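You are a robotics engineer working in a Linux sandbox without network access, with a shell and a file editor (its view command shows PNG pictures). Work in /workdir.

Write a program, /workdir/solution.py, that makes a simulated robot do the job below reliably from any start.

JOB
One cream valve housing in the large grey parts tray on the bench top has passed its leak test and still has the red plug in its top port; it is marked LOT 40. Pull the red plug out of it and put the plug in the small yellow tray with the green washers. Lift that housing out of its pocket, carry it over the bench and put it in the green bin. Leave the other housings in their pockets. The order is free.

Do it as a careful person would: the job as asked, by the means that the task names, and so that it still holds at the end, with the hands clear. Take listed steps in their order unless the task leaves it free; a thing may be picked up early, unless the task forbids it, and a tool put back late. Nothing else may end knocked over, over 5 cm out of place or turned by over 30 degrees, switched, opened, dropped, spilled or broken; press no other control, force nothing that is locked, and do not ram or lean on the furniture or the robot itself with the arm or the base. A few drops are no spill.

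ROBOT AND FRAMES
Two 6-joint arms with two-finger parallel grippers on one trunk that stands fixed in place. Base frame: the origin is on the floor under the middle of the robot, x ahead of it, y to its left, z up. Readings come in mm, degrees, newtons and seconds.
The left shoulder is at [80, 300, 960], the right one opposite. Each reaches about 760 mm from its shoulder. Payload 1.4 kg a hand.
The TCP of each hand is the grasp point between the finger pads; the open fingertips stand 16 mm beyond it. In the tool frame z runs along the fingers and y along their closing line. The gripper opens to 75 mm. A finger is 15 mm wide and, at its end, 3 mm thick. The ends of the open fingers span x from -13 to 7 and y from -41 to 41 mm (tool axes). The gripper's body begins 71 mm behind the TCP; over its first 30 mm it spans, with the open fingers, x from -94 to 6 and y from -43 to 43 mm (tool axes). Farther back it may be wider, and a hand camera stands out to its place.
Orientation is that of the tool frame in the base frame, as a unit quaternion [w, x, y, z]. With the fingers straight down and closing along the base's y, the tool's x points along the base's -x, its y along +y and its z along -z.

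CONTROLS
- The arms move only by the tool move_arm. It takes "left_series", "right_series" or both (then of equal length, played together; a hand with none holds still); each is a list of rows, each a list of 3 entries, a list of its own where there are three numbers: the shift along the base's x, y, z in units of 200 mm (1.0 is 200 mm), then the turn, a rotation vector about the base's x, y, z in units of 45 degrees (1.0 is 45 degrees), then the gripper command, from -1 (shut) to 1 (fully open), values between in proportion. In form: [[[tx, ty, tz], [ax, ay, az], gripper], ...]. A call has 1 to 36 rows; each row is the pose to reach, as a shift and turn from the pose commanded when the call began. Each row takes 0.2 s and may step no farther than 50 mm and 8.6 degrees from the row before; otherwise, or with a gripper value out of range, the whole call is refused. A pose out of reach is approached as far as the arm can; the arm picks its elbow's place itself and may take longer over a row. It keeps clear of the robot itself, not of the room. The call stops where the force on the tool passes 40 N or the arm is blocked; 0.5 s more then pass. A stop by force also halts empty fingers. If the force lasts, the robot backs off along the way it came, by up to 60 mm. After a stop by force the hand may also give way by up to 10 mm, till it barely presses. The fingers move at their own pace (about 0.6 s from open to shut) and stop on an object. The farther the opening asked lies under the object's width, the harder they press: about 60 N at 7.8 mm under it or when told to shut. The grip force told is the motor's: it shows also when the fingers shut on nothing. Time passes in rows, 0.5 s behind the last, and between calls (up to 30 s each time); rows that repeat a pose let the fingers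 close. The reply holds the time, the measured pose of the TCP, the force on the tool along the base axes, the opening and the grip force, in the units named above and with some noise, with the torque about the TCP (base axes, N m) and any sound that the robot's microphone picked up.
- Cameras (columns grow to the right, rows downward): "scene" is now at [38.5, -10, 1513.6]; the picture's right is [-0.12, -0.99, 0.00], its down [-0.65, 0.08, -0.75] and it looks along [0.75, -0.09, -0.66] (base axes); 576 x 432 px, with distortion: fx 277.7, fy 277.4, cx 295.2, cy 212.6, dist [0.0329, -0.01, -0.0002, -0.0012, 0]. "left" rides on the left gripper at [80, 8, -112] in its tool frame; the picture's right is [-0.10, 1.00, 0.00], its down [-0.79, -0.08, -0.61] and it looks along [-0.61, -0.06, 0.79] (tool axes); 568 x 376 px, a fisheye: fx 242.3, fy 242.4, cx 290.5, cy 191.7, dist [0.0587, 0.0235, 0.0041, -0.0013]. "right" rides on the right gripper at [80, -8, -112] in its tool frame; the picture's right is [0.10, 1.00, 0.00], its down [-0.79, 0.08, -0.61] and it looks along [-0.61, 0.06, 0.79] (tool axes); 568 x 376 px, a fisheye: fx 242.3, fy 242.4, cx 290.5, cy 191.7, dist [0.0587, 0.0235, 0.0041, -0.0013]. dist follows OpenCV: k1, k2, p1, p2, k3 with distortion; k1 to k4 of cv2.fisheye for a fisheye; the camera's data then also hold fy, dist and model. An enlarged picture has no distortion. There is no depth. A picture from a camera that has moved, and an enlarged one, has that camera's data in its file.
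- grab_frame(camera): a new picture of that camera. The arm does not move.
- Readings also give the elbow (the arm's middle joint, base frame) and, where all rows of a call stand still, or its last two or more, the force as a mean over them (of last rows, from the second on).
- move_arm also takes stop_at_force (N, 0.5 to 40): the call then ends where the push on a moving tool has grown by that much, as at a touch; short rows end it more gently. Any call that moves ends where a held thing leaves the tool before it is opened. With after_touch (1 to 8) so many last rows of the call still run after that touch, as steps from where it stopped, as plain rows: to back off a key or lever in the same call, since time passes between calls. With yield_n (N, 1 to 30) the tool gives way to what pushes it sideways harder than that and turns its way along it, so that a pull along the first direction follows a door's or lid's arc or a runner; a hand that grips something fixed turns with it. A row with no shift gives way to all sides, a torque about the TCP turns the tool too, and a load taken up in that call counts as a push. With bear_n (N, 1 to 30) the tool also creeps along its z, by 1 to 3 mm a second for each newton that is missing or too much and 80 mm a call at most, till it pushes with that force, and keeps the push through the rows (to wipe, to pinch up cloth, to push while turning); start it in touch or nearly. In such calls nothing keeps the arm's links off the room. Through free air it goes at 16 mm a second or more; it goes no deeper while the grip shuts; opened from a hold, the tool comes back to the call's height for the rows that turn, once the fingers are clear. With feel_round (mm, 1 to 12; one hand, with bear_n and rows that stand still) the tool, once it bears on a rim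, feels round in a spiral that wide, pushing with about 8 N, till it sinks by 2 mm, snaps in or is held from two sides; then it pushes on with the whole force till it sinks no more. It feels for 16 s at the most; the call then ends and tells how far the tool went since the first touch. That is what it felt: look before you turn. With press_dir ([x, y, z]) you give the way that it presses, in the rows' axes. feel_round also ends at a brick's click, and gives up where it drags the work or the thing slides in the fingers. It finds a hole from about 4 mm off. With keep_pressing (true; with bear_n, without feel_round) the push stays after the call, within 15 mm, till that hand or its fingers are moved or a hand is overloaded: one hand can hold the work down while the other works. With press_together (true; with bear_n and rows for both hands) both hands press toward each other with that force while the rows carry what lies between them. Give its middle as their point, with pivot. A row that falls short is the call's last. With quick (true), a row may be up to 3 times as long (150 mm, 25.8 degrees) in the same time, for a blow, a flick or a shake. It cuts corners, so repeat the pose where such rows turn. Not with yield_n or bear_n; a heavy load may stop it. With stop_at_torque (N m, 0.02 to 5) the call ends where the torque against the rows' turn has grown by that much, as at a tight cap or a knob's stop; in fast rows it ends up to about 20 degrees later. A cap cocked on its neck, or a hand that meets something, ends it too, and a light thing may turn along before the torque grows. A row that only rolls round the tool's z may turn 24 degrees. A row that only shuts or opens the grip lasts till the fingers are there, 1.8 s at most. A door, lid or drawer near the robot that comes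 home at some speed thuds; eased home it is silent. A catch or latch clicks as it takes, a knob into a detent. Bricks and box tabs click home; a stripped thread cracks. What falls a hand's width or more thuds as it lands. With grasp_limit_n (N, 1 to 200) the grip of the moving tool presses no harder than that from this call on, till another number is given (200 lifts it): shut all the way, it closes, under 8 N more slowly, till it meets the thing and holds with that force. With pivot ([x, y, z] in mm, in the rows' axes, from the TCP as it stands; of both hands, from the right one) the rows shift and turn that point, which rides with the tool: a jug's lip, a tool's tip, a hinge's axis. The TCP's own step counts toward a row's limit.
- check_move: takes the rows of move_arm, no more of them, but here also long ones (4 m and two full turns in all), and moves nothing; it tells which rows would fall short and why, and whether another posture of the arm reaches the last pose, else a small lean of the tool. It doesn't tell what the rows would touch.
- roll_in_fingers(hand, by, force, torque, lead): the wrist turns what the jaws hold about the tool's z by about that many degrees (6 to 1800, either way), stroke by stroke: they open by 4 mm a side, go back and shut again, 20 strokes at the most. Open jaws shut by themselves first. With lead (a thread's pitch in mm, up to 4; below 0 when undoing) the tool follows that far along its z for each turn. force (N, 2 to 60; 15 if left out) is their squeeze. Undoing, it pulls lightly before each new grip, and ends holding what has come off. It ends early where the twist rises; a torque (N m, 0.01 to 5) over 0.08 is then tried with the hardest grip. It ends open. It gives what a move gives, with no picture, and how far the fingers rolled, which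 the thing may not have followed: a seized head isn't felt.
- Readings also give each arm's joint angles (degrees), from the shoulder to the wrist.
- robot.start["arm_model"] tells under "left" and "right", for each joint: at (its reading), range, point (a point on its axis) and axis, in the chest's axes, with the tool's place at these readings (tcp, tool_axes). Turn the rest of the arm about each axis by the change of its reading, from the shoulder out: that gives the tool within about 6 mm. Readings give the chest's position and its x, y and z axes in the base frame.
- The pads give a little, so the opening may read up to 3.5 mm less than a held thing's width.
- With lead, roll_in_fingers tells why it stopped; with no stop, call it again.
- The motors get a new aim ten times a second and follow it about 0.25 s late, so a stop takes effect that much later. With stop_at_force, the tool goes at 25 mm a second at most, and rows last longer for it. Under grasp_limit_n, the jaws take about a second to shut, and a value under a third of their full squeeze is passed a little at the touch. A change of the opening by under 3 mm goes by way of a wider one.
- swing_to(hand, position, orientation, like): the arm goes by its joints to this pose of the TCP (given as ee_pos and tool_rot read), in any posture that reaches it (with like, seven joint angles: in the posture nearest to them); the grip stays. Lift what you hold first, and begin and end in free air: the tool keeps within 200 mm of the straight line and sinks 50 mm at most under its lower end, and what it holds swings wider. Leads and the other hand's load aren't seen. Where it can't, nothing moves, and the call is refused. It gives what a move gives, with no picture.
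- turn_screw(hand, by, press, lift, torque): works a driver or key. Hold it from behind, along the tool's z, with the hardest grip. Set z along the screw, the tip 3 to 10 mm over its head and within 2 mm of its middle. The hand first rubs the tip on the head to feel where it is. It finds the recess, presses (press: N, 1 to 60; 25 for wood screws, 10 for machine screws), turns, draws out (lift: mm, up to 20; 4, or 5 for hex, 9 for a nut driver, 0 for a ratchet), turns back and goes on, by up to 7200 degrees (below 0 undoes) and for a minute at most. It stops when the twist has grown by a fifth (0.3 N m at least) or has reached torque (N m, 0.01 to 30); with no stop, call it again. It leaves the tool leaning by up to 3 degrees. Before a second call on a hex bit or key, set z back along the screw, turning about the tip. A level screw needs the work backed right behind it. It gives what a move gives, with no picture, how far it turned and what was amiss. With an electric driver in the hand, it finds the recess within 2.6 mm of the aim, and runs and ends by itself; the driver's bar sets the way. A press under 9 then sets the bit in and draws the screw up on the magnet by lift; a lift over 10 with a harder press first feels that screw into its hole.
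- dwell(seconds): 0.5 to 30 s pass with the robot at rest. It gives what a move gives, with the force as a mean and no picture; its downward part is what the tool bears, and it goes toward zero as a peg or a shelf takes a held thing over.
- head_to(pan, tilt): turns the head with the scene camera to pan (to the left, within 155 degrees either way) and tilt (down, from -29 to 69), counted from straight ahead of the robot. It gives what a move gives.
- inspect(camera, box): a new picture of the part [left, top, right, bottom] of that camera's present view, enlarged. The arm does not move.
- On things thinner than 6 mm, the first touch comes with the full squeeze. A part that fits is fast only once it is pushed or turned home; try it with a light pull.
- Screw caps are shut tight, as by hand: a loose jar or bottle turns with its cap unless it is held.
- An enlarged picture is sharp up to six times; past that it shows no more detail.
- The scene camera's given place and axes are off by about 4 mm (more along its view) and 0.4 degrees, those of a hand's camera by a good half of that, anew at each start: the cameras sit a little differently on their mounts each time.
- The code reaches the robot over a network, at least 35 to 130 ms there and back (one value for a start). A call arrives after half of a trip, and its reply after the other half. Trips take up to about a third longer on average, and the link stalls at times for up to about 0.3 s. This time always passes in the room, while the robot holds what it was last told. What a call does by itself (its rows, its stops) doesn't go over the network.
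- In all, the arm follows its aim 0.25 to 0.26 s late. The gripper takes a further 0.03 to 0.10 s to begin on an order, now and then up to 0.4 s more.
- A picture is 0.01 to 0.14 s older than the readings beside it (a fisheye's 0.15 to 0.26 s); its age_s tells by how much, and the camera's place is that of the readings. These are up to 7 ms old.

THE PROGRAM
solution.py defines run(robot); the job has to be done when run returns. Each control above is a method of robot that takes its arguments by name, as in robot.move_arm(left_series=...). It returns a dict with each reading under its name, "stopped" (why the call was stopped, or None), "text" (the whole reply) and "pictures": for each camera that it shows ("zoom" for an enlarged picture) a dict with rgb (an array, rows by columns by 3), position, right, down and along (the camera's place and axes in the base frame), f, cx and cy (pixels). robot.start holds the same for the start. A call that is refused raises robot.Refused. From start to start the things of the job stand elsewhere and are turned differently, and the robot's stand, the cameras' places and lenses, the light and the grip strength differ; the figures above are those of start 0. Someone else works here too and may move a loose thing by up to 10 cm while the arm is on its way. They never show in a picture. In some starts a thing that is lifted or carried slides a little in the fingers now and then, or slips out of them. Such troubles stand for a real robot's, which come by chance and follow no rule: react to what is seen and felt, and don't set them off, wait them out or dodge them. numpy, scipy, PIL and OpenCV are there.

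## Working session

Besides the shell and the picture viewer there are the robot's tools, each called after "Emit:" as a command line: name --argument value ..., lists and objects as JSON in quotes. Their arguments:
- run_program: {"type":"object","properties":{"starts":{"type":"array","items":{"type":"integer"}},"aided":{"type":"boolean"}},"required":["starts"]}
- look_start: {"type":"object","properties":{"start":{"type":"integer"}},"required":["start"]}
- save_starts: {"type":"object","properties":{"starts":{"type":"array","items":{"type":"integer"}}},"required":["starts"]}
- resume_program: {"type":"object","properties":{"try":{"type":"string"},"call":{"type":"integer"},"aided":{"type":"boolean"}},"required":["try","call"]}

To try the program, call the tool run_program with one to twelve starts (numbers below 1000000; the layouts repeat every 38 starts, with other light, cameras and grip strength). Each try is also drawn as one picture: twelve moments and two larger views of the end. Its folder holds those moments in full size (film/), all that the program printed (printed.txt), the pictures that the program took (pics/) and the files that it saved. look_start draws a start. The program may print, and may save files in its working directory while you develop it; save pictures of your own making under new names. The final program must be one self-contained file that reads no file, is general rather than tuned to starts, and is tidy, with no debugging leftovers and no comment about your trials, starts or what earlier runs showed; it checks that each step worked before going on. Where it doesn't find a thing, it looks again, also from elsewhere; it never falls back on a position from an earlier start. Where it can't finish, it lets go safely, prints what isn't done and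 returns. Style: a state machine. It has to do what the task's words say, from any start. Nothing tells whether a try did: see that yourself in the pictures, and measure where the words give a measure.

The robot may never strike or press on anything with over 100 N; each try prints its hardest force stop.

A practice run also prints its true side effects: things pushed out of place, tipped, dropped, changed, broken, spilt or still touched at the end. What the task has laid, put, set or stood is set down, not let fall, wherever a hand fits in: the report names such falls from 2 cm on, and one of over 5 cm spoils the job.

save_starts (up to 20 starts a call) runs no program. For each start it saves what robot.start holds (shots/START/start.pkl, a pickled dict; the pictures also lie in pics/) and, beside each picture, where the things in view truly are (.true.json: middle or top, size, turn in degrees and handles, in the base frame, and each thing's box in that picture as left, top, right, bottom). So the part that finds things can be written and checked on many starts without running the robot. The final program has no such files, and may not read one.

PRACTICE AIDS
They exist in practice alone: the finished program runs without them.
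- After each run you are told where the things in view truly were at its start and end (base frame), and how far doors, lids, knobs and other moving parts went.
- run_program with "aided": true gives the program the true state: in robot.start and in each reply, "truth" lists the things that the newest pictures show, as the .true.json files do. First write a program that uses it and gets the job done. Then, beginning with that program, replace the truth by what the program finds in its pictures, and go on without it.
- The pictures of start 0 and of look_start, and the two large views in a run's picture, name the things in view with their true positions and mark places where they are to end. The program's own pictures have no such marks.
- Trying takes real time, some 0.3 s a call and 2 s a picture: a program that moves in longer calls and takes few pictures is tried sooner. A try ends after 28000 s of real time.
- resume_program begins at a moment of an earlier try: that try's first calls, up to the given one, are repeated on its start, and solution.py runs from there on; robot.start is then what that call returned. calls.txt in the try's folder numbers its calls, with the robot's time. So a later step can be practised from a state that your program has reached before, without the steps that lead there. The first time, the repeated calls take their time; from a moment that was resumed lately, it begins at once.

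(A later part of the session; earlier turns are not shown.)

```bash
cd /workdir && cat mk.sh && ./mk.sh && wc -l src/*.py solution.py && cat src/30_vision.py
```

```text
#!/bin/bash
cd /workdir; cat src/*.py > solution.py; [ "$1" = final ] || cat dev/trace.py $1 >> solution.py; python3 -m py_compile solution.py; rm -rf __pycache__
   106 src/10_geometry.py
   156 src/20_shapes.py
   251 src/30_vision.py
   233 src/40_planning.py
   233 src/50_rig.py
   533 src/60_job.py
  1586 solution.py
  3098 total


# ------------------------------------------------------------------ vision

SHOULDER, REACH = (80, 300), 760


class Camera:
    """A camera's lens and pose."""

    def __init__(self, picture):
        self.pose = shift(picture['position'])
        axes = np.transpose([picture['right'], picture['down'], picture['along']])
        self.pose[:3, :3] = Rotation.from_matrix(axes).as_matrix()
        self.focal = np.array([picture['f'], picture.get('fy', picture['f'])], float)
        self.centre = np.array([picture['cx'], picture['cy']], float)
        self.fisheye = picture.get('model') == 'fisheye'
        self.dist = np.array(picture.get('dist', [0] * 5), float)
        self.size = np.array(picture['rgb'].shape[1::-1])

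    def project(self, points):
        x, y, z = np.moveaxis(apply(inverse(self.pose), points), -1, 0)
        if self.fisheye:
            radius = np.maximum(np.hypot(x, y), 1e-9)
            angle = np.minimum(np.arctan2(radius, z), 1.7)
            gain = angle * np.polyval([*self.dist[::-1], 1], angle ** 2) / radius
            u, v = x * gain, y * gain
        else:
            k1, k2, p1, p2, k3 = self.dist
            x, y = np.array([x, y]) / np.maximum(z, 5)
            square = np.minimum(x * x + y * y, 2.5)
            gain = np.polyval([k3, k2, k1, 1], square)
            u = x * gain + 2 * p1 * x * y + p2 * (square + 2 * x * x)
            v = y * gain + 2 * p2 * x * y + p1 * (square + 2 * y * y)
        return np.stack([u, v], -1) * self.focal + self.centre

    def rays(self, pixels):
        matrix = np.array([[self.focal[0], 0, self.centre[0]], [0, self.focal[1], self.centre[1]], [0, 0, 1]])
        undistort = cv2.fisheye.undistortPoints if self.fisheye else cv2.undistortPoints
        flat = undistort(np.array(pixels, float).reshape(-1, 1, 2), matrix, self.dist).reshape(-1, 2)
        return unit(np.c_[flat, np.ones(len(flat))]) @ self.pose[:3, :3].T

    def at_height(self, pixels, height):
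        """The points at this height that the pixels show."""
        rays = self.rays(pixels)
        return place(self.pose) + rays * ((height - self.pose[2, 3]) / np.minimum(rays[:, 2], -1e-3))[:, None]

    def silhouette(self, pose, solid, scale=1.):
        mask = np.zeros(np.round(self.size[::-1] * scale).astype(int), np.uint8)
        for piece in solid.pieces:
            pixels = np.clip((self.project(apply(pose, piece)) + .5) * scale, -1e4, 1e4)
            cv2.fillConvexPoly(mask, cv2.convexHull(pixels.astype(np.int32)), 1)
        return mask


def white_of(rgb):
    """The colour that grey things have in this picture."""
    pixels = rgb[::3, ::3].reshape(-1, 3).astype(float)
    pixels = pixels[(pixels.min(1) > 50) & (pixels.max(1) < 245)]
    tints, white = pixels / pixels.mean(1)[:, None], np.ones(3)
    for tolerance in (.15, .08, .05):
        near = np.abs(tints - white).max(1) < tolerance
        if near.any():
            white = np.median(tints[near], axis=0)
    return white


def filled(field):
    """A colour map with its holes, such as labels, creases and highlights, painted over."""
    return np.maximum(field, ndimage.binary_erosion(ndimage.binary_fill_holes(field > .5), iterations=2))


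class View(Camera):
    """A picture as maps from 0 to 1 of the colours of the job, of what is hidden and of look-alikes."""

    def __init__(self, name, picture, white):
        super().__init__(picture)
        self.name = name
        image = cv2.GaussianBlur(picture['rgb'].astype(np.float32), (0, 0), .7)
        r, g, b = np.moveaxis(np.minimum(image / white, 255 / white.max()), -1, 0).astype(np.float32)
        top = np.maximum.reduce([r, g, b]) + 8
        warm, redder = (np.minimum(r, g) - b) / top, (r - g) / top
        self.maps = {
            'red': ramp(redder, .2, .5) * ramp(warm, .25, .15),
            'green': filled(ramp((g - np.maximum(r, b)) / top, .03, .15)),
            'yellow': ramp(warm, .3, .5) * ramp(redder, -.02, .05) * ramp(redder, .35, .28),
            'yellowish': ramp(warm, .06, .26) * ramp(redder, .35, .28),
            'cream': filled(ramp(warm, .02, .1) * ramp(warm, .5, .4) * ramp(abs(redder), .16, .1) * ramp(top, 45, 65)),
            'dark': ramp(top, 95, 75) * ramp(1 - (np.minimum.reduce([r, g, b]) + 8) / top, .3, .2),
            'hidden': np.zeros_like(r), 'alike': np.zeros_like(r)}

    def mark(self, name, solids):
        for pose, solid in solids:
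            self.maps[name] = np.maximum(self.maps[name], self.silhouette(pose, solid))

    def covered(self, part):
        """Where something else may stand in front of this part."""
        return np.maximum.reduce([self.maps[name] for name in ('hidden', 'dark', *part.covers)])

    def unknown(self, part):
        """Where the colour does not tell whether this part is there."""
        return np.maximum(self.covered(part), self.maps['alike'] * self.maps['cream'])

    def mask(self, colour):
        return ((self.maps[colour] > .5) & (self.maps['hidden'] < .5)).astype(np.uint8)

    def area(self, pixel_count, point):
        """The area that so many pixels cover at the distance of a point."""
        return pixel_count * (norm(point - place(self.pose)) / self.focal[0]) ** 2

    def blobs(self, colour, height, least, most=np.inf):
        """Patches of a colour within reach of a shoulder, largest first, as points at a height."""
        count, labels, stats, middles = cv2.connectedComponentsWithStats(self.mask(colour))
        if count < 2:
            return []
        middles = self.at_height(middles[1:], height)
        areas = self.area(stats[1:, cv2.CC_STAT_AREA], middles)
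        near = norm(abs(middles[:, :2]) - SHOULDER) < REACH
        useful = (areas > least) & (areas < most) & near & (middles[:, 0] > 200)
        return [self.at_height(np.argwhere(labels == i + 1)[:, ::-1], height)
                for i in np.argsort(-areas) if useful[i]]

    def shows_inside(self, pose, block, colour, least):
        """Whether a patch of a colour lies in the mouth of a container and does not jut out of it."""
        rim = block.corners[block.corners[:, 2] == block.corners[:, 2].max()]
        mouth = self.silhouette(pose, Solid([np.vstack([rim, rim - Z]) * [.94, .94, 1]]))
        whole = self.silhouette(pose, Solid([block.corners + 12 * unit(block.corners)]))
        count, labels = cv2.connectedComponents(self.mask(colour))
        sizes, inside, within = (np.bincount(labels[part > 0], minlength=count)[1:] for part in (labels, mouth, whole))
        return bool(((self.area(inside, place(pose)) > least) & (within > .9 * sizes)).any())


Part = namedtuple('Part', 'solid colour edge_colour spacing covers weight')
# Depths are the shifts along the line of sight from which a fit is tried as well.
Thing = namedtuple('Thing', 'name solid parts least_quality least_visible depths', defaults=[.4, span(8)])
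# Quality is the share of the outline in plain view that lies on an edge, support that of the whole outline.
Sighting = namedtuple('Sighting', 'pose quality support')


def housing_thing(solid, plugged):
    parts = [Part(solid, 'cream', 'cream', 2, ['red'], 1)] + [Part(SEATED_PLUG, 'red', 'red', .7, [], 3)] * plugged
    return Thing('housing', solid, parts, .5, depths=span(8) + span(22))


POCKETED_HOUSING = housing_thing(POCKETED, True)
PLUGGED_HOUSING = housing_thing(HOUSING, True)
ANY_HOUSING = housing_thing(HOUSING, False)
RED_PLUG = Thing('plug', PLUG, [Part(PLUG, 'red', 'red', .6, [], 1)], .55)
YELLOW_TRAY = Thing('tray', TRAY, [Part(TRAY_BLOCK, 'yellow', 'yellowish', 2, ['red', 'green'], 1)], .7)
GREEN_BIN = Thing('bin', BIN, [Part(BIN, 'green', 'green', 4, ['red', 'cream'], 1)], .75)


def match(view, thing, guesses, slack, standing):
    """Slide each guess across the picture to where its silhouette covers the colour best."""
    middle = thing.solid.corners.mean(0)
    distance = norm(apply(guesses[0], middle) - place(view.pose))
    per_mm = view.focal[0] / distance
    scale = min(1., 90 / (per_mm * norm(np.ptp(thing.solid.corners, axis=0))))
    margin = int(slack * per_mm * scale) + 1
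    size = tuple(int(n) for n in np.round(view.size * scale))
    evidence = [np.pad(cv2.resize((2 * view.maps[part.colour] - 1) * (1 - view.unknown(part)), size,
                                  interpolation=cv2.INTER_AREA), margin) for part in thing.parts]
    results = []
    for guess in guesses:
        masks = [view.silhouette(guess, part.solid, scale) for part in thing.parts]
        rims = [cv2.dilate(mask, np.ones((9, 9))) for mask in masks]
        x, y, width, height = cv2.boundingRect(np.maximum.reduce(rims))
        if not width:
            continue
        score = sum(part.weight * cv2.matchTemplate(
            field[y:y + height + 2 * margin, x:x + width + 2 * margin],
            (2 * mask.astype(np.float32) - rim)[y:y + height, x:x + width], cv2.TM_CCORR)
            for part, field, mask, rim in zip(thing.parts, evidence, masks, rims))
        _, best, _, at = cv2.minMaxLoc(score)
        old = apply(guess, middle)
        pixel = view.project(old) + (np.array(at) - margin) / scale
        new = view.at_height(pixel, old[2]) if standing else \
            place(view.pose) + view.rays(pixel) * norm(old - place(view.pose))
        results.append((best, shift(new[0] - old) @ guess))
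    return [pose for _, pose in sorted(results, key=lambda result: -result[0])]


def profiles(field, pixels, normals, length, border):
    """Samples of a map along each normal, as windows of seven pixels."""
    steps = np.arange(-length - 3, length + 4)
    u, v = np.moveaxis(pixels[:, None] + normals[:, None] * steps[:, None], -1, 0).astype(np.float32)
    samples = cv2.remap(field, u, v, cv2.INTER_LINEAR, borderValue=border)
    return np.lib.stride_tricks.sliding_window_view(samples, 7, axis=1)


def measure(view, thing, part, pose, reach):
    """Outline points and normals in the thing's frame; for each, how far out the colour ends,
    how clear that edge is, and whether an edge ought to show there."""
    eye = apply(inverse(pose), place(view.pose))
    points, normals = part.solid.outline(eye, part.spacing)
    if part is not thing.parts[0]:
        free = thing.solid.depth(eye, points + .7 * normals - eye) > 1
        points, normals = points[free], normals[free]
    if not len(points):
        return points, normals, np.zeros(0), np.zeros(0), np.zeros(0, bool)
    pixels = view.project(apply(pose, points))
    outward = (view.project(apply(pose, points + .2 * normals)) - pixels) / .2
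    length = int(np.clip(reach * np.median(norm(outward)), 3, 150))
    colour = profiles(view.maps[part.edge_colour], pixels, unit(outward), length, 0)
    hidden, covered, unknown = (profiles(field, pixels, unit(outward), length, 1)
                                for field in (view.maps['hidden'], view.covered(part), view.unknown(part)))

    steps, rows = np.arange(-length, length + 1), np.arange(len(points))
    drops = colour[..., :3].mean(-1) - colour[..., 4:].mean(-1)
    best = np.argmax(drops * (1 - .5 * (steps / length) ** 2), axis=1)
    window = colour[rows, best]
    high, low = window[:, :3].max(1)[:, None], window[:, 4:].min(1)[:, None]
    offsets = steps[best] - 3.5 + ramp(window, low, np.maximum(high, low + .1)).sum(1)
    offsets /= np.maximum(norm(outward), 1e-3)
    doubtful = (hidden[rows, best].max(1) > .5) | ((covered[rows, best].max(1) > .5) & (offsets < -1.5))
    clearness = ramp(drops[rows, best], .25, .6) * ~doubtful
    return points, normals, offsets, clearness, unknown[:, length].max(1) < .5


def fit(view, thing, expected, spread):
    """Refine a pose by its outline. Spread is the doubt about the expected pose, along the thing's axes."""
    pose, stiffness = expected, 1 / np.asarray(spread, float) ** 2
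    for reach in (10, 7, 5, 4, 3, 2, 2):
        found = [measure(view, thing, part, pose, reach) for part in thing.parts]
        points, normals, offsets, clearness, visible = (np.concatenate(column) for column in zip(*found))
        slopes = np.c_[normals, np.radians(np.cross(points, normals))]
        drift, step, noise = step_between(inverse(pose) @ expected, np.eye(4)), np.zeros(6), max(reach / 4, .5)
        for _ in range(4):
            trust = clearness / (1 + ((offsets - slopes @ step) / noise) ** 2) / (3 * noise) ** 2
            step = np.linalg.solve(slopes.T @ (slopes * trust[:, None]) + np.diag(stiffness),
                                   slopes.T @ (trust * offsets) - stiffness * drift)
        pose = pose @ stepped(np.eye(4), step)
    agreeing = (clearness > .3) & (abs(offsets - slopes @ step) < 2)
    in_view = max((visible | agreeing).sum(), thing.least_visible * len(visible), 1)
    return Sighting(pose, agreeing.sum() / in_view, agreeing.sum() / max(len(visible), 1))


def locate(view, thing, guesses, slack, spread, standing=False, tries=3, loyalty=0):
    """The pose of a thing near any of the guesses, or None. Loyalty is the quality that
    a sighting has to gain for each degree that it is turned from the first guess."""
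    def merit(sighting):
        turned = norm(step_between(guesses[0], sighting.pose)[3:])
        return sighting.quality + sighting.support / 3 - loyalty * turned

    guesses = np.reshape(guesses, (-1, 4, 4))
    starts = [*match(view, thing, guesses, slack, standing)[:tries], guesses[0]]
    sightings = [fit(view, thing, start, spread) for start in starts]
    restarts = match(view, thing, [max(sightings, key=merit).pose], slack / 2, standing)
    sightings += [fit(view, thing, start, spread) for start in restarts]
    sightings = [sighting for sighting in sightings if sighting.quality > thing.least_quality]
    return max(sightings, key=merit).pose if sightings else None
```

```bash
cd /workdir && cat src/60_job.py
```

```text
# ------------------------------------------------------------------ the job

# A container is seen at a height and with a least area, and what belongs in it by its colour and area.
# The load goes in from entry above the floor, within leeway of the middle, with these headings and this
# much tilt, and may feel the floor this far above or below where it is expected.
Container = namedtuple('Container', 'thing block walls height area content colour content_area '
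                                    'floor entry leeway headings tilt feel')
TRAY_GOAL = Container(YELLOW_TRAY, TRAY_BLOCK, TRAY, 12, 1200, 'plug', 'red', 120,
                      WASHER_TOP - 2, 80, (14, 8), [span(180)], 80, 0)
BIN_GOAL = Container(GREEN_BIN, BIN_BLOCK, BIN_WALLS, 60, 8000, 'housing', 'cream', 500,
                     BIN_FLOOR, 175, (30, 35), [(-135, -45), (45, 135)], 30, 16)

PARKED = {'left': shift([290, 490, 1130]) @ aim(15, 50), 'right': shift([290, -490, 1130]) @ aim(-15, 50)}
LOOKOUTS = {'left': shift([370, 160, 1120]) @ aim(-15, 35), 'right': shift([370, -200, 1120]) @ aim(10, 35)}
ASIDE, BETWEEN_HANDS = {'left': (1000, .2), 'right': (-1000, .03)}, (0, .15)
GAZES = [(0, 48), (25, 45), (-25, 45), (0, 62), (0, 34)]
HEADINGS = turn(Z, np.arange(0, 360, 15))
LIES = np.concatenate([HEADINGS @ turn(axis, angle) for axis, angles in (
    (X, range(0, 360, 45)), (Y, (45, 90, 135, -45, -90, -135))) for angle in angles])
TWISTS = np.array(list(itertools.product((0, -1, 1), repeat=3)))
TILTS = spin(np.vstack([np.zeros(3), 8 * np.eye(3), -8 * np.eye(3)]))
LEVEL = (20, 20, 8, .5, .5, 10)
READING_ERROR, FARTHEST_FALL = 50, 350
TRIES_PER_HOLD, TRIES_PER_STATE, TRIES_IN_ALL, MOST_STEPS = 3, 6, 16, 40


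class Bench:
    """Where things lie, and the looks that find them."""

    def __init__(self, rig):
        self.rig = rig
        self.poses, self.neighbours, self.parts_tray, self.pocket = {}, [], [], None

    @property
    def front(self):
        """A thing that is carried beyond this x is well over the bench."""
        return place(self.pocket)[0] - 80

    def things(self, without=None):
        solids = {'bin': BIN_BLOCK, 'tray': TRAY_BLOCK, 'housing': HOUSING, 'plug': PLUG}
        return self.neighbours + [(pose, solids[name]) for name, pose in self.poses.items() if name != without]

    def obstacles(self):
        return [(shift(Z * BENCH_HEIGHT), BENCH), *self.parts_tray, *self.things()]

    def free_spot(self, y, pull):
        """A place along the front of the bench with room round it for a load, drawn toward y."""
        spots = shift(np.outer(place(self.pocket)[1] + np.arange(65, -650, -15), Y) + X * (self.front + 55))
        gaps = clearance(spots, Z * (BENCH_HEIGHT + np.array([[15], [50]])), self.things(), 70)
        return place(spots[np.argmax(gaps - pull * abs(place(spots)[:, 1] - y))])[:2]

    def ground(self, point):
        """The height of what lies under a point."""
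        point = np.r_[point[:2], BENCH_HEIGHT + PARTS_TRAY_HEIGHT / 2]
        on_tray = clearance(shift(point), np.zeros((1, 3)), self.parts_tray) < 0
        return BENCH_HEIGHT + PARTS_TRAY_HEIGHT * on_tray

    def zoom(self, view, thing, guesses):
        return self.rig.zoom(view.name, apply(guesses, thing.solid.corners).reshape(-1, 3), 10)

    def spot_container(self, view, container):
        thing = container.thing
        for blob in view.blobs(thing.parts[0].colour, BENCH_HEIGHT + container.height, container.area)[:3]:
            guesses = shift(blob.mean(0) - Z * container.height) @ HEADINGS
            pose = locate(self.zoom(view, thing, guesses), thing, guesses, 60, LEVEL, standing=True, tries=4)
            if pose is not None:
                self.poses[thing.name] = pose
                return True

    def spot_pocketed(self, view):
        height = BENCH_HEIGHT + POCKET_HEIGHT + PLUG_SEAT[2, 3]
        for blob in sorted(view.blobs('red', height, 120, 1500), key=lambda blob: norm(blob.mean(0)))[:4]:
            guesses = shift(blob.mean(0)) @ HEADINGS @ inverse(PLUG_SEAT)
            close = self.zoom(view, POCKETED_HOUSING, guesses)
            pose = locate(close, POCKETED_HOUSING, guesses, 20, LEVEL, standing=True)
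            if pose is not None:
                self.poses['housing'] = self.pocket = pose
                self.map_neighbours(view)
                return True

    def map_neighbours(self, view):
        """Take the other cream things in line with the pocket, and the tray under them all, as obstacles."""
        self.neighbours, row = [], [0]
        for blob in view.blobs('cream', place(self.pocket)[2], 1500):
            blob = apply(inverse(self.pocket), blob)
            if abs(blob[:, 0].mean()) < 80 and abs(blob[:, 1].mean()) > 60 and blob[:, 1].mean() > -100:
                sides = np.percentile(blob[:, 1], [3, 97])
                self.neighbours.append((self.pocket, Solid([box(span(76), sides, span(POCKET_HEIGHT - 8))])))
                row += list(sides)
        heights = np.array([0, PARTS_TRAY_HEIGHT]) - POCKET_HEIGHT
        self.parts_tray = [(self.pocket, Solid([box((-116, 214), (min(row) - 78, max(row) + 78), heights)]))]

    def spot_stowed(self, view, container):
        pose = self.poses[container.thing.name]
        close = self.zoom(view, container.thing, pose)
        return close.shows_inside(pose, container.block, container.colour, container.content_area)

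    def rest(self, solid, lies, eye, point):
        """Poses of a solid that lies on the bench in these ways, in line with the eye and a point."""
        heights = self.ground(point) - solid.bottom(lies)
        return shift(eye + np.multiply.outer((heights - eye[2]) / (point - eye)[2], point - eye)) @ lies

    def spot_loose(self, view, thing, last_seen):
        """Find a thing that has fallen, however it lies. So many poses are tried that the fit has to be close."""
        size, eye = norm(np.ptp(thing.solid.corners, axis=0)), place(view.pose)
        view.mark('hidden', self.neighbours)
        blobs = view.blobs(thing.parts[0].colour, BENCH_HEIGHT + size / 4, size ** 2 / 25, size ** 2)
        near = sorted((norm((blob.mean(0) - last_seen)[:2]), *blob.mean(0)) for blob in blobs)
        for _, *middle in [entry for entry in near if entry[0] < FARTHEST_FALL][:3]:
            guesses = self.rest(thing.solid, LIES, eye, np.array(middle))
            close = self.zoom(view, thing, guesses)
            close.mark('hidden', self.neighbours)
            guesses = match(close, thing, guesses, size / 4, True)[:120]
            pose = locate(close, thing._replace(least_quality=.5), guesses, size / 8, [10] * 6, standing=True, tries=12)
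            if pose is not None:
                strict = thing._replace(least_quality=.72, least_visible=.7)
                pose = locate(close, strict, pose @ spin(12 * TWISTS), size / 8, [10] * 6, tries=10)
            if pose is not None:
                self.poses[thing.name] = self.rest(thing.solid, attitude(pose), eye, place(pose))
                return True


class Job:
    """The state machine: each state does one step, checks it and names the next.

    begin -> survey -> decide, which goes by what is held and what is in its place:
        pick_housing, pull_plug, hand_over, pick_plug -> decide
        stow_plug, stow_housing -> survey, which looks whether the thing is in its container
        report, once both things are
    A setback leads by recover or put_down back to survey, and too many by give_up to report.
    """

    def __init__(self, robot):
        self.rig = Rig(robot)
        self.bench = Bench(self.rig)
        self.left, self.right = self.rig.hands
        self.plugged, self.lifted, self.stowed, self.laid = True, False, set(), set()
        self.setbacks, self.steps = Counter(), []

    def holder(self, name):
        return next((hand for hand in self.rig.hands if hand.load and hand.load.name == name), None)

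    def step_due(self):
        if self.holder('plug'):
            return 'stow_plug'
        if self.holder('housing') and self.plugged:
            return 'pull_plug'
        if self.holder('housing'):
            return 'stow_housing' if self.right.load else 'hand_over'
        if 'housing' not in self.stowed:
            return 'pick_housing'
        return 'report' if 'plug' in self.stowed else 'pick_plug'

    # ---- looking

    def scan(self, spot):
        """Look over the bench, from one angle after another and then by the free hands, till spot succeeds."""
        for hand in self.rig.hands:
            self.stand_by(hand)
        for gaze in GAZES:
            self.rig.turn_head(gaze)
            if spot(self.rig.look('scene')):
                return True
        for hand in self.rig.hands:
            if not hand.load:
                self.travel(hand, LOOKOUTS[hand.side])
                self.rig.call('dwell', seconds=.5)
                if spot(self.rig.look(hand.side)):
                    return True
                self.stand_by(hand)
        return False

    def track_down(self, thing, container):
        """Find out whether a thing that no hand holds is in its container, or else where it lies."""
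        def spot(view):
            if self.bench.spot_stowed(view, container):
                self.stowed.add(thing.name)
            elif self.bench.spot_loose(view, thing, last_seen):
                self.stowed.discard(thing.name)
            else:
                return False
            return True

        last_seen = self.rig.last_held.get(thing.name, place(self.bench.pocket))
        self.bench.poses.pop(thing.name, None)
        self.scan(spot)

    def sight(self, hand, thing, guesses, slack, spread, loyalty=0):
        """Where a hand's camera sees a thing, in the frame of that arm's readings."""
        guesses = np.reshape(guesses, (-1, 4, 4))
        ray = unit(place(guesses[0]) - place(hand.pose @ hand.mount))
        guesses = np.concatenate([guesses, shift(np.outer(thing.depths, ray)) @ guesses[0]])
        for more in (1, 2.2):
            view = self.rig.zoom(hand.side, apply(guesses, thing.solid.corners).reshape(-1, 3), more * slack * .7)
            view.mark('alike', self.bench.neighbours)
            pose = locate(view, thing, guesses, more * slack, spread, tries=len(guesses), loyalty=loyalty)
            if pose is not None:
                return pose
        raise Setback(f'the {hand.side} camera does not find the {thing.name}')

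    def check_place(self, thing, seen):
        """A thing that is farther off than the readings can explain has been moved. That calls for
        a new survey, except for the bin: clearing the view would take the housing near the bench's end."""
        moved = norm(place(seen) - place(self.bench.poses[thing.name]))
        if moved > READING_ERROR + 6 * sum(self.setbacks.values()):
            self.bench.poses[thing.name] = seen
            raise Setback(f'the {thing.name} is no longer where it was', 'decide' if thing is GREEN_BIN else 'recover')

    def check_hold(self, hand):
        """Measure how the load sits in the fingers, in case it has slid."""
        load, swings = hand.load._replace(least_quality=.58), turn(Y, np.array([0, 12, -20, 24, -36, 36]))
        try:
            pose = self.sight(hand, load, hand.pose @ swings @ hand.held, 12, (6, 6, 6, 1, 2, 1), .011)
        except Setback:
            if not hand.load:
                raise
            pose = self.sight(hand, load, hand.pose @ spin(25 * TWISTS) @ hand.held, 20, (6, 6, 6, 8, 8, 8), .003)
        hand.held = inverse(hand.pose) @ pose

    # ---- moving

    def travel(self, hand, goal):
        self.rig.travel(hand, goal, self.bench.obstacles(), hand.load and self.bench.front)

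    def stand_by(self, hand):
        """Take a hand out of the way and out of the view; a load stays over the bench."""
        if hand.load:
            spot = self.bench.free_spot(*ASIDE[hand.side])
            if norm(place(hand.pose @ hand.held)[:2] - spot) > 45:
                self.hover(hand, *spot)
        elif norm(place(hand.pose) - place(PARKED[hand.side])) > 40:
            self.travel(hand, PARKED[hand.side])

    def hover(self, hand, x, y):
        """Hold the load low and upright over a place, with the wrist on its own side
        and, while the plug is in, the tube toward the left hand."""
        def cost(pose):
            wrist = apply(pose @ inverse(hand.held), -200 * Z)[:, 1] * (1 if hand is self.left else -1)
            facing = 1 - pose[:, :3, 0] @ turn(Z, -25)[:3, 0]
            return place(pose)[:, 2] / 40 + tilt_of(pose) / 15 + 3 * ramp(wrist, 250, 0) + 8 * facing * self.plugged

        region = [(x - 20, x + 20), (y - 12, y + 12), BENCH_HEIGHT + np.array([50, 250])]
        self.travel(hand, plan_holding(hand, region, self.bench.obstacles(), cost)[0] @ inverse(hand.held))

    def steer(self, hand, thing, pose, station, first):
        """Bring a hand to a station near a thing, by its camera; the first station is only a place
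        to look from. Returns the thing's pose."""
        for _ in range(3):
            if not first or hand.room(pose @ station) > 0:
                self.rig.settle(hand, pose @ station, 8 if first else 3)
            seen = self.sight(hand, thing, pose @ TILTS, 45 if first else 15, (15, 15, 15, 5, 5, 5), .004)
            error, pose = norm(place(seen @ station) - place(pose @ station)), seen
            if error < (18 if first else 7):
                break
        return pose

    def approach(self, plan, thing, pose):
        plan.hand.opening = plan.grasp.opening
        self.travel(plan.hand, pose @ plan.stations[0])
        return self.steer(plan.hand, thing, pose, plan.stations[0], True)

    def seize(self, plan, thing, pose):
        """Go on from the first station to the last, and shut the fingers there. Returns the thing's pose."""
        _, hand, grasp, stations = plan
        for behind, station in zip(stations, stations[1:-1]):
            hand.trail.append(pose @ behind)
            pose = self.steer(hand, thing, pose, station, False)
        hand.trail.append(pose @ stations[-2])
        self.rig.settle(hand, pose @ stations[-1], 1.2, pace=10)
        self.rig.grip(hand, 0)
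        if not grasp.widths[0] < hand.width < grasp.widths[1]:
            self.rig.grip(hand, grasp.opening)
            raise Setback(f'the {hand.side} hand missed its hold on the {thing.name}')
        hand.held, hand.ajar, hand.trail = inverse(grasp.pose), grasp.opening, []
        return pose

    def needs(self, hand, thing):
        """The places that the other hand will need once this one holds the thing."""
        tab = TABS[0 if hand is self.left else 1]
        choices = [[tab]] * self.plugged + [TAKEOVERS['right']] * (thing.name == 'housing' and hand is self.left)
        return [[(grasp.pose, self.rig.other(hand).solid(grasp.opening)) for grasp in grasps] for grasps in choices]

    def plan_pick(self, thing, favourite):
        pose = self.bench.poses[thing.name]
        obstacles = self.bench.obstacles()
        if thing.name == 'housing' and not self.setbacks['pick_housing'] > 1:
            stations = TUBE.pose @ back([110, 45, 0])
            path = np.concatenate([pose @ stations, [shift(Z * 45) @ pose @ TUBE.pose]])
            quality = rate_approach(self.left, TUBE.opening, path, obstacles)
            if quality > 3 or not self.lifted:
                return Plan(quality, self.left, TUBE, stations)
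        plans = [plan_site(hand, site, pose, obstacles, self.needs(hand, thing))
                 for hand in self.rig.hands for site in SITES[thing.name]]
        best = max(plans, key=lambda plan: plan.quality + 2 * (plan.hand is favourite and plan.quality > 2))
        if best.quality < -3:
            raise Setback(f'no hand can get at the {thing.name}')
        return best

    def pick(self, thing, look, favourite):
        """Take up a thing that looks like this where it lies."""
        if thing.name not in self.bench.poses:
            raise Setback(f'the {thing.name} is nowhere to be seen')
        plan = self.plan_pick(thing, favourite)
        hand = plan.hand
        pose = self.approach(plan, look, self.bench.poses[thing.name])
        self.check_place(thing, pose)
        self.seize(plan, look, pose)
        hand.load, self.lifted = thing, True
        del self.bench.poses[thing.name]
        lifts = shift(np.outer(np.arange(80, 30, -5), Z)) @ hand.pose
        self.rig.move(hand, lifts[np.argmax(np.minimum(hand.room(lifts), 5))], pace=12)
        self.check_hold(hand)

    def meet(self, holder, options, overlap, strain, after):
        """Bring the held housing to where the other hand can take one of the (grasp, stations) options.
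        The rough shapes of the hands may overlap that much. The holder must also reach the strained
        pose, and the helper the pose after the grasp."""
        helper, front = self.rig.other(holder), self.bench.front
        region = [(front + 30, front + 130), (-60, 220), BENCH_HEIGHT + np.array([90, 280])]

        def cost(pose):
            over_tray = ramp(norm(place(pose)[:, :2] - place(self.bench.poses['tray'])[:2]), 160, 80)
            return (place(pose)[:, 2] - BENCH_HEIGHT) / 40 + tilt_of(pose) / 40 + 6 * over_tray

        self.stand_by(helper)
        self.check_hold(holder)
        best, meeting = Plan(0, None, None, None), None
        for grasp, stations in options:
            gap = clearance(stations, helper.solid(grasp.opening).skin(16), [(inverse(holder.held), holder.solid())])
            leeway = 2 * (gap.min() + overlap)
            if best.quality < min(leeway, 20):
                pose, quality = plan_holding(holder, region, self.bench.obstacles(), cost, [np.eye(4), strain],
                                             helper, [stations[0], stations[-1], after @ stations[-1]])
                if quality > 10 and min(quality, leeway) > best.quality:
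                    best, meeting = Plan(min(quality, leeway), helper, grasp, stations), pose
        if meeting is None:
            raise Setback('there is no place where the hands can meet', 'put_down')
        self.travel(holder, meeting @ inverse(holder.held))
        self.rig.settle(holder, meeting @ inverse(holder.held), 8)
        return best

    def way_in(self, hand, container, target):
        """The way down into a container; what stands round it is as far off the readings as it is."""
        name = container.thing.name
        offset = shift(place(target) - place(self.bench.poses[name]))
        others = [(offset @ pose, solid) for pose, solid in self.bench.parts_tray + self.bench.things(without=name)]
        path, quality = plan_descent(hand, self.rig.other(hand), container, target, others)
        if quality < -8:
            raise Setback(f'the {hand.side} hand cannot get into the {name}',
                          'hand_over' if container is BIN_GOAL else 'put_down')
        return path

    def set_down(self, hand, container):
        """Carry the load to a container, lower it by the hand's camera, let go and come back out."""
        thing = container.thing
        target = self.bench.poses[thing.name]
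        self.travel(hand, target @ self.way_in(hand, container, target)[0])
        self.check_hold(hand)
        target = self.sight(hand, thing, [target, target @ turn(Z, 180)], 60, (25, 25, 25, 5, 5, 10))
        self.check_place(thing, target)
        path = self.way_in(hand, container, target)
        if norm(step_between(hand.pose, target @ path[0])[3:]) > 30:
            self.travel(hand, target @ path[0])
        for station in path[:-1]:
            self.rig.settle(hand, target @ station, 3)
            hand.trail.append(hand.pose)
            target = self.sight(hand, thing._replace(least_quality=.55), target, 15, (8, 8, 8, 2, 2, 3))
        self.rig.settle(hand, target @ shift(Z * 8) @ path[-1], 2.5, pace=10, shortfall=container.feel)
        self.rig.lower(hand, 8 + container.feel)
        self.rig.release(hand, min(hand.width + 14, OPEN))
        self.laid.add(container.content)
        self.rig.withdraw(hand)

    def unload(self, hand):
        """Set a hand's load, if it has one, down on the bench, where both hands can get at it."""
        if hand.load:
            self.hover(hand, *self.bench.free_spot(*BETWEEN_HANDS))
            hand.trail = [hand.pose]
            self.rig.lower(hand, hand.load.solid.bottom(hand.pose @ hand.held) - BENCH_HEIGHT + 25)
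            self.rig.release(hand, hand.ajar)
            self.rig.withdraw(hand)

    # ---- the states

    def begin(self):
        """Raise both hands above the bench."""
        for hand in self.rig.hands:
            _, y, z = place(hand.pose)
            self.rig.move(hand, shift([260, y, max(z, BENCH_HEIGHT + 130)]) @ attitude(hand.pose), pace=40)
        return 'survey'

    def survey(self):
        """Find the containers, and whatever no hand holds."""
        for container in (TRAY_GOAL, BIN_GOAL):
            name = container.thing.name
            if not self.scan(lambda view: self.bench.spot_container(view, container)) and name not in self.bench.poses:
                raise Setback(f'the {name} is nowhere to be seen')
        if not self.lifted:
            if not self.scan(self.bench.spot_pocketed):
                raise Setback('no housing with a red plug is to be seen')
        elif not self.holder('housing'):
            self.track_down(ANY_HOUSING, BIN_GOAL)
        if not self.plugged and not self.holder('plug'):
            self.track_down(RED_PLUG, TRAY_GOAL)
        return 'decide'

    def decide(self):
        """Take the step that is due, unless it has led nowhere time and again with the present hold."""
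        step = self.step_due()
        if self.steps[-TRIES_PER_HOLD:] == [step] * TRIES_PER_HOLD and (self.left.load or self.right.load):
            step = 'put_down'
        self.steps.append(step)
        return step if len(self.steps) < MOST_STEPS else 'give_up'

    def pick_housing(self):
        """Lift the housing out of its pocket, or from where it has fallen."""
        look = ANY_HOUSING if self.lifted else POCKETED_HOUSING
        self.pick(ANY_HOUSING, look, self.left if self.plugged else self.right)
        return 'decide'

    def pick_plug(self):
        """Take up a plug that lies loose."""
        self.pick(RED_PLUG, RED_PLUG, self.right)
        return 'decide'

    def pull_plug(self):
        """Pinch the tab of the plug in the held housing with the free hand, and pull."""
        holder = self.holder('housing')
        options = [(tab, shift(np.outer([20, 10, 6, 0], Z)) @ tab.pose @ back([75, 30, 12, 0])) for tab in TABS]
        plan = self.meet(holder, options, 6, shift(-Z * 80), shift(Z * 80))
        puller = plan.hand
        pose = self.approach(plan, ANY_HOUSING, holder.pose @ holder.held)
        port = self.rig.zoom(puller.side, apply(pose, SEATED_PLUG.corners), 20)
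        if port.area(port.mask('red').sum(), place(pose)) < 40:
            self.plugged = False
            raise Setback('the plug has already left its port')
        pose = self.seize(plan, PLUGGED_HOUSING, pose)
        puller.trail = [pose @ plan.stations[0]]
        try:
            self.tug(holder, puller, pose[:3, 2])
        except Setback:
            with suppress(Setback):
                self.rig.grip(puller, plan.grasp.opening)
            raise
        self.plugged = False
        puller.load, puller.held, puller.trail = RED_PLUG, puller.held @ PLUG_SEAT, []
        self.rig.move(puller, shift(25 * pose[:3, 2]) @ puller.pose @ back(50))
        self.check_hold(puller)
        return 'decide'

    def tug(self, holder, puller, axis):
        """Draw the hands apart along the port's axis till the plug is out."""
        goals = {holder: shift(-9 * axis) @ holder.pose, puller: shift(11 * axis) @ puller.pose}
        apart = (place(puller.pose) - place(holder.pose)) @ axis
        strains = {hand: np.zeros(6) for hand in goals}
        for _ in range(13):
            steps = {hand: step_between(hand.pose, goal) for hand, goal in goals.items()}
            strains = {hand: strains[hand] + step for hand, step in steps.items()}
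            self.rig.drive({hand: np.outer([.5, 1], step) for hand, step in steps.items()})
            if puller.width < LEAST_WIDTH['plug']:
                raise Setback('the fingers slid off the plug')
            if (place(puller.pose) - place(holder.pose)) @ axis > apart + 18:
                return
        self.rig.drive({hand: np.outer(np.linspace(0, -1, 16), strain) for hand, strain in strains.items()})
        raise Setback('the plug does not come out')

    def stow_plug(self):
        hand = self.holder('plug')
        self.stand_by(self.rig.other(hand))
        self.set_down(hand, TRAY_GOAL)
        return 'survey'

    def hand_over(self):
        """Pass the housing to the other hand."""
        giver = self.holder('housing')
        options = [(grasp, grasp.pose @ back([95, 45, 0])) for grasp in TAKEOVERS[self.rig.other(giver).side]]
        plan = self.meet(giver, options, 0, inverse(giver.held) @ back(70) @ giver.held, np.eye(4))
        self.seize(plan, ANY_HOUSING, self.approach(plan, ANY_HOUSING, giver.pose @ giver.held))
        plan.hand.load, giver.trail = ANY_HOUSING, [giver.pose @ back(75)]
        self.rig.release(giver, giver.ajar)
        self.rig.withdraw(giver)
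        self.stand_by(giver)
        self.check_hold(plan.hand)
        return 'decide'

    def stow_housing(self):
        self.set_down(self.right, BIN_GOAL)
        return 'survey'

    def recover(self):
        """Back out of any tight place."""
        for hand in self.rig.hands:
            self.rig.withdraw(hand)
        return 'survey'

    def put_down(self):
        """Put down what is held awkwardly, so that it can be taken up anew."""
        self.unload(self.holder('plug') or self.holder('housing'))
        return 'survey'

    def give_up(self):
        """Set down what is held, and take the hands clear."""
        for step in (self.rig.withdraw, self.stand_by, self.unload, self.stand_by):
            for hand in self.rig.hands:
                with suppress(*TROUBLES):
                    step(hand)
        return 'report'

    def report(self):
        left_over = [text for text, pending in (
            ('the plug is still in the housing', self.plugged),
            ('the plug was not seen in the yellow tray', 'plug' not in self.stowed),
            ('the housing was not seen in the green bin', 'housing' not in self.stowed)) if pending]
        for name in self.stowed - self.laid:
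            print(f'The {name} fell into its place and was not set down')
        print('Not done: ' + '; '.join(left_over) if left_over else 'Done: plug in the tray, housing in the bin')

    def run(self):
        state = 'begin'
        while state:
            try:
                state = getattr(self, state)()
            except TROUBLES as trouble:
                print(f'{state}: {trouble}')
                self.setbacks[state] += 1
                spent = self.setbacks[state] >= TRIES_PER_STATE or sum(self.setbacks.values()) >= TRIES_IN_ALL
                state = 'give_up' if spent else getattr(trouble, 'remedy', 'recover')


def run(robot):
    Job(robot).run()
```

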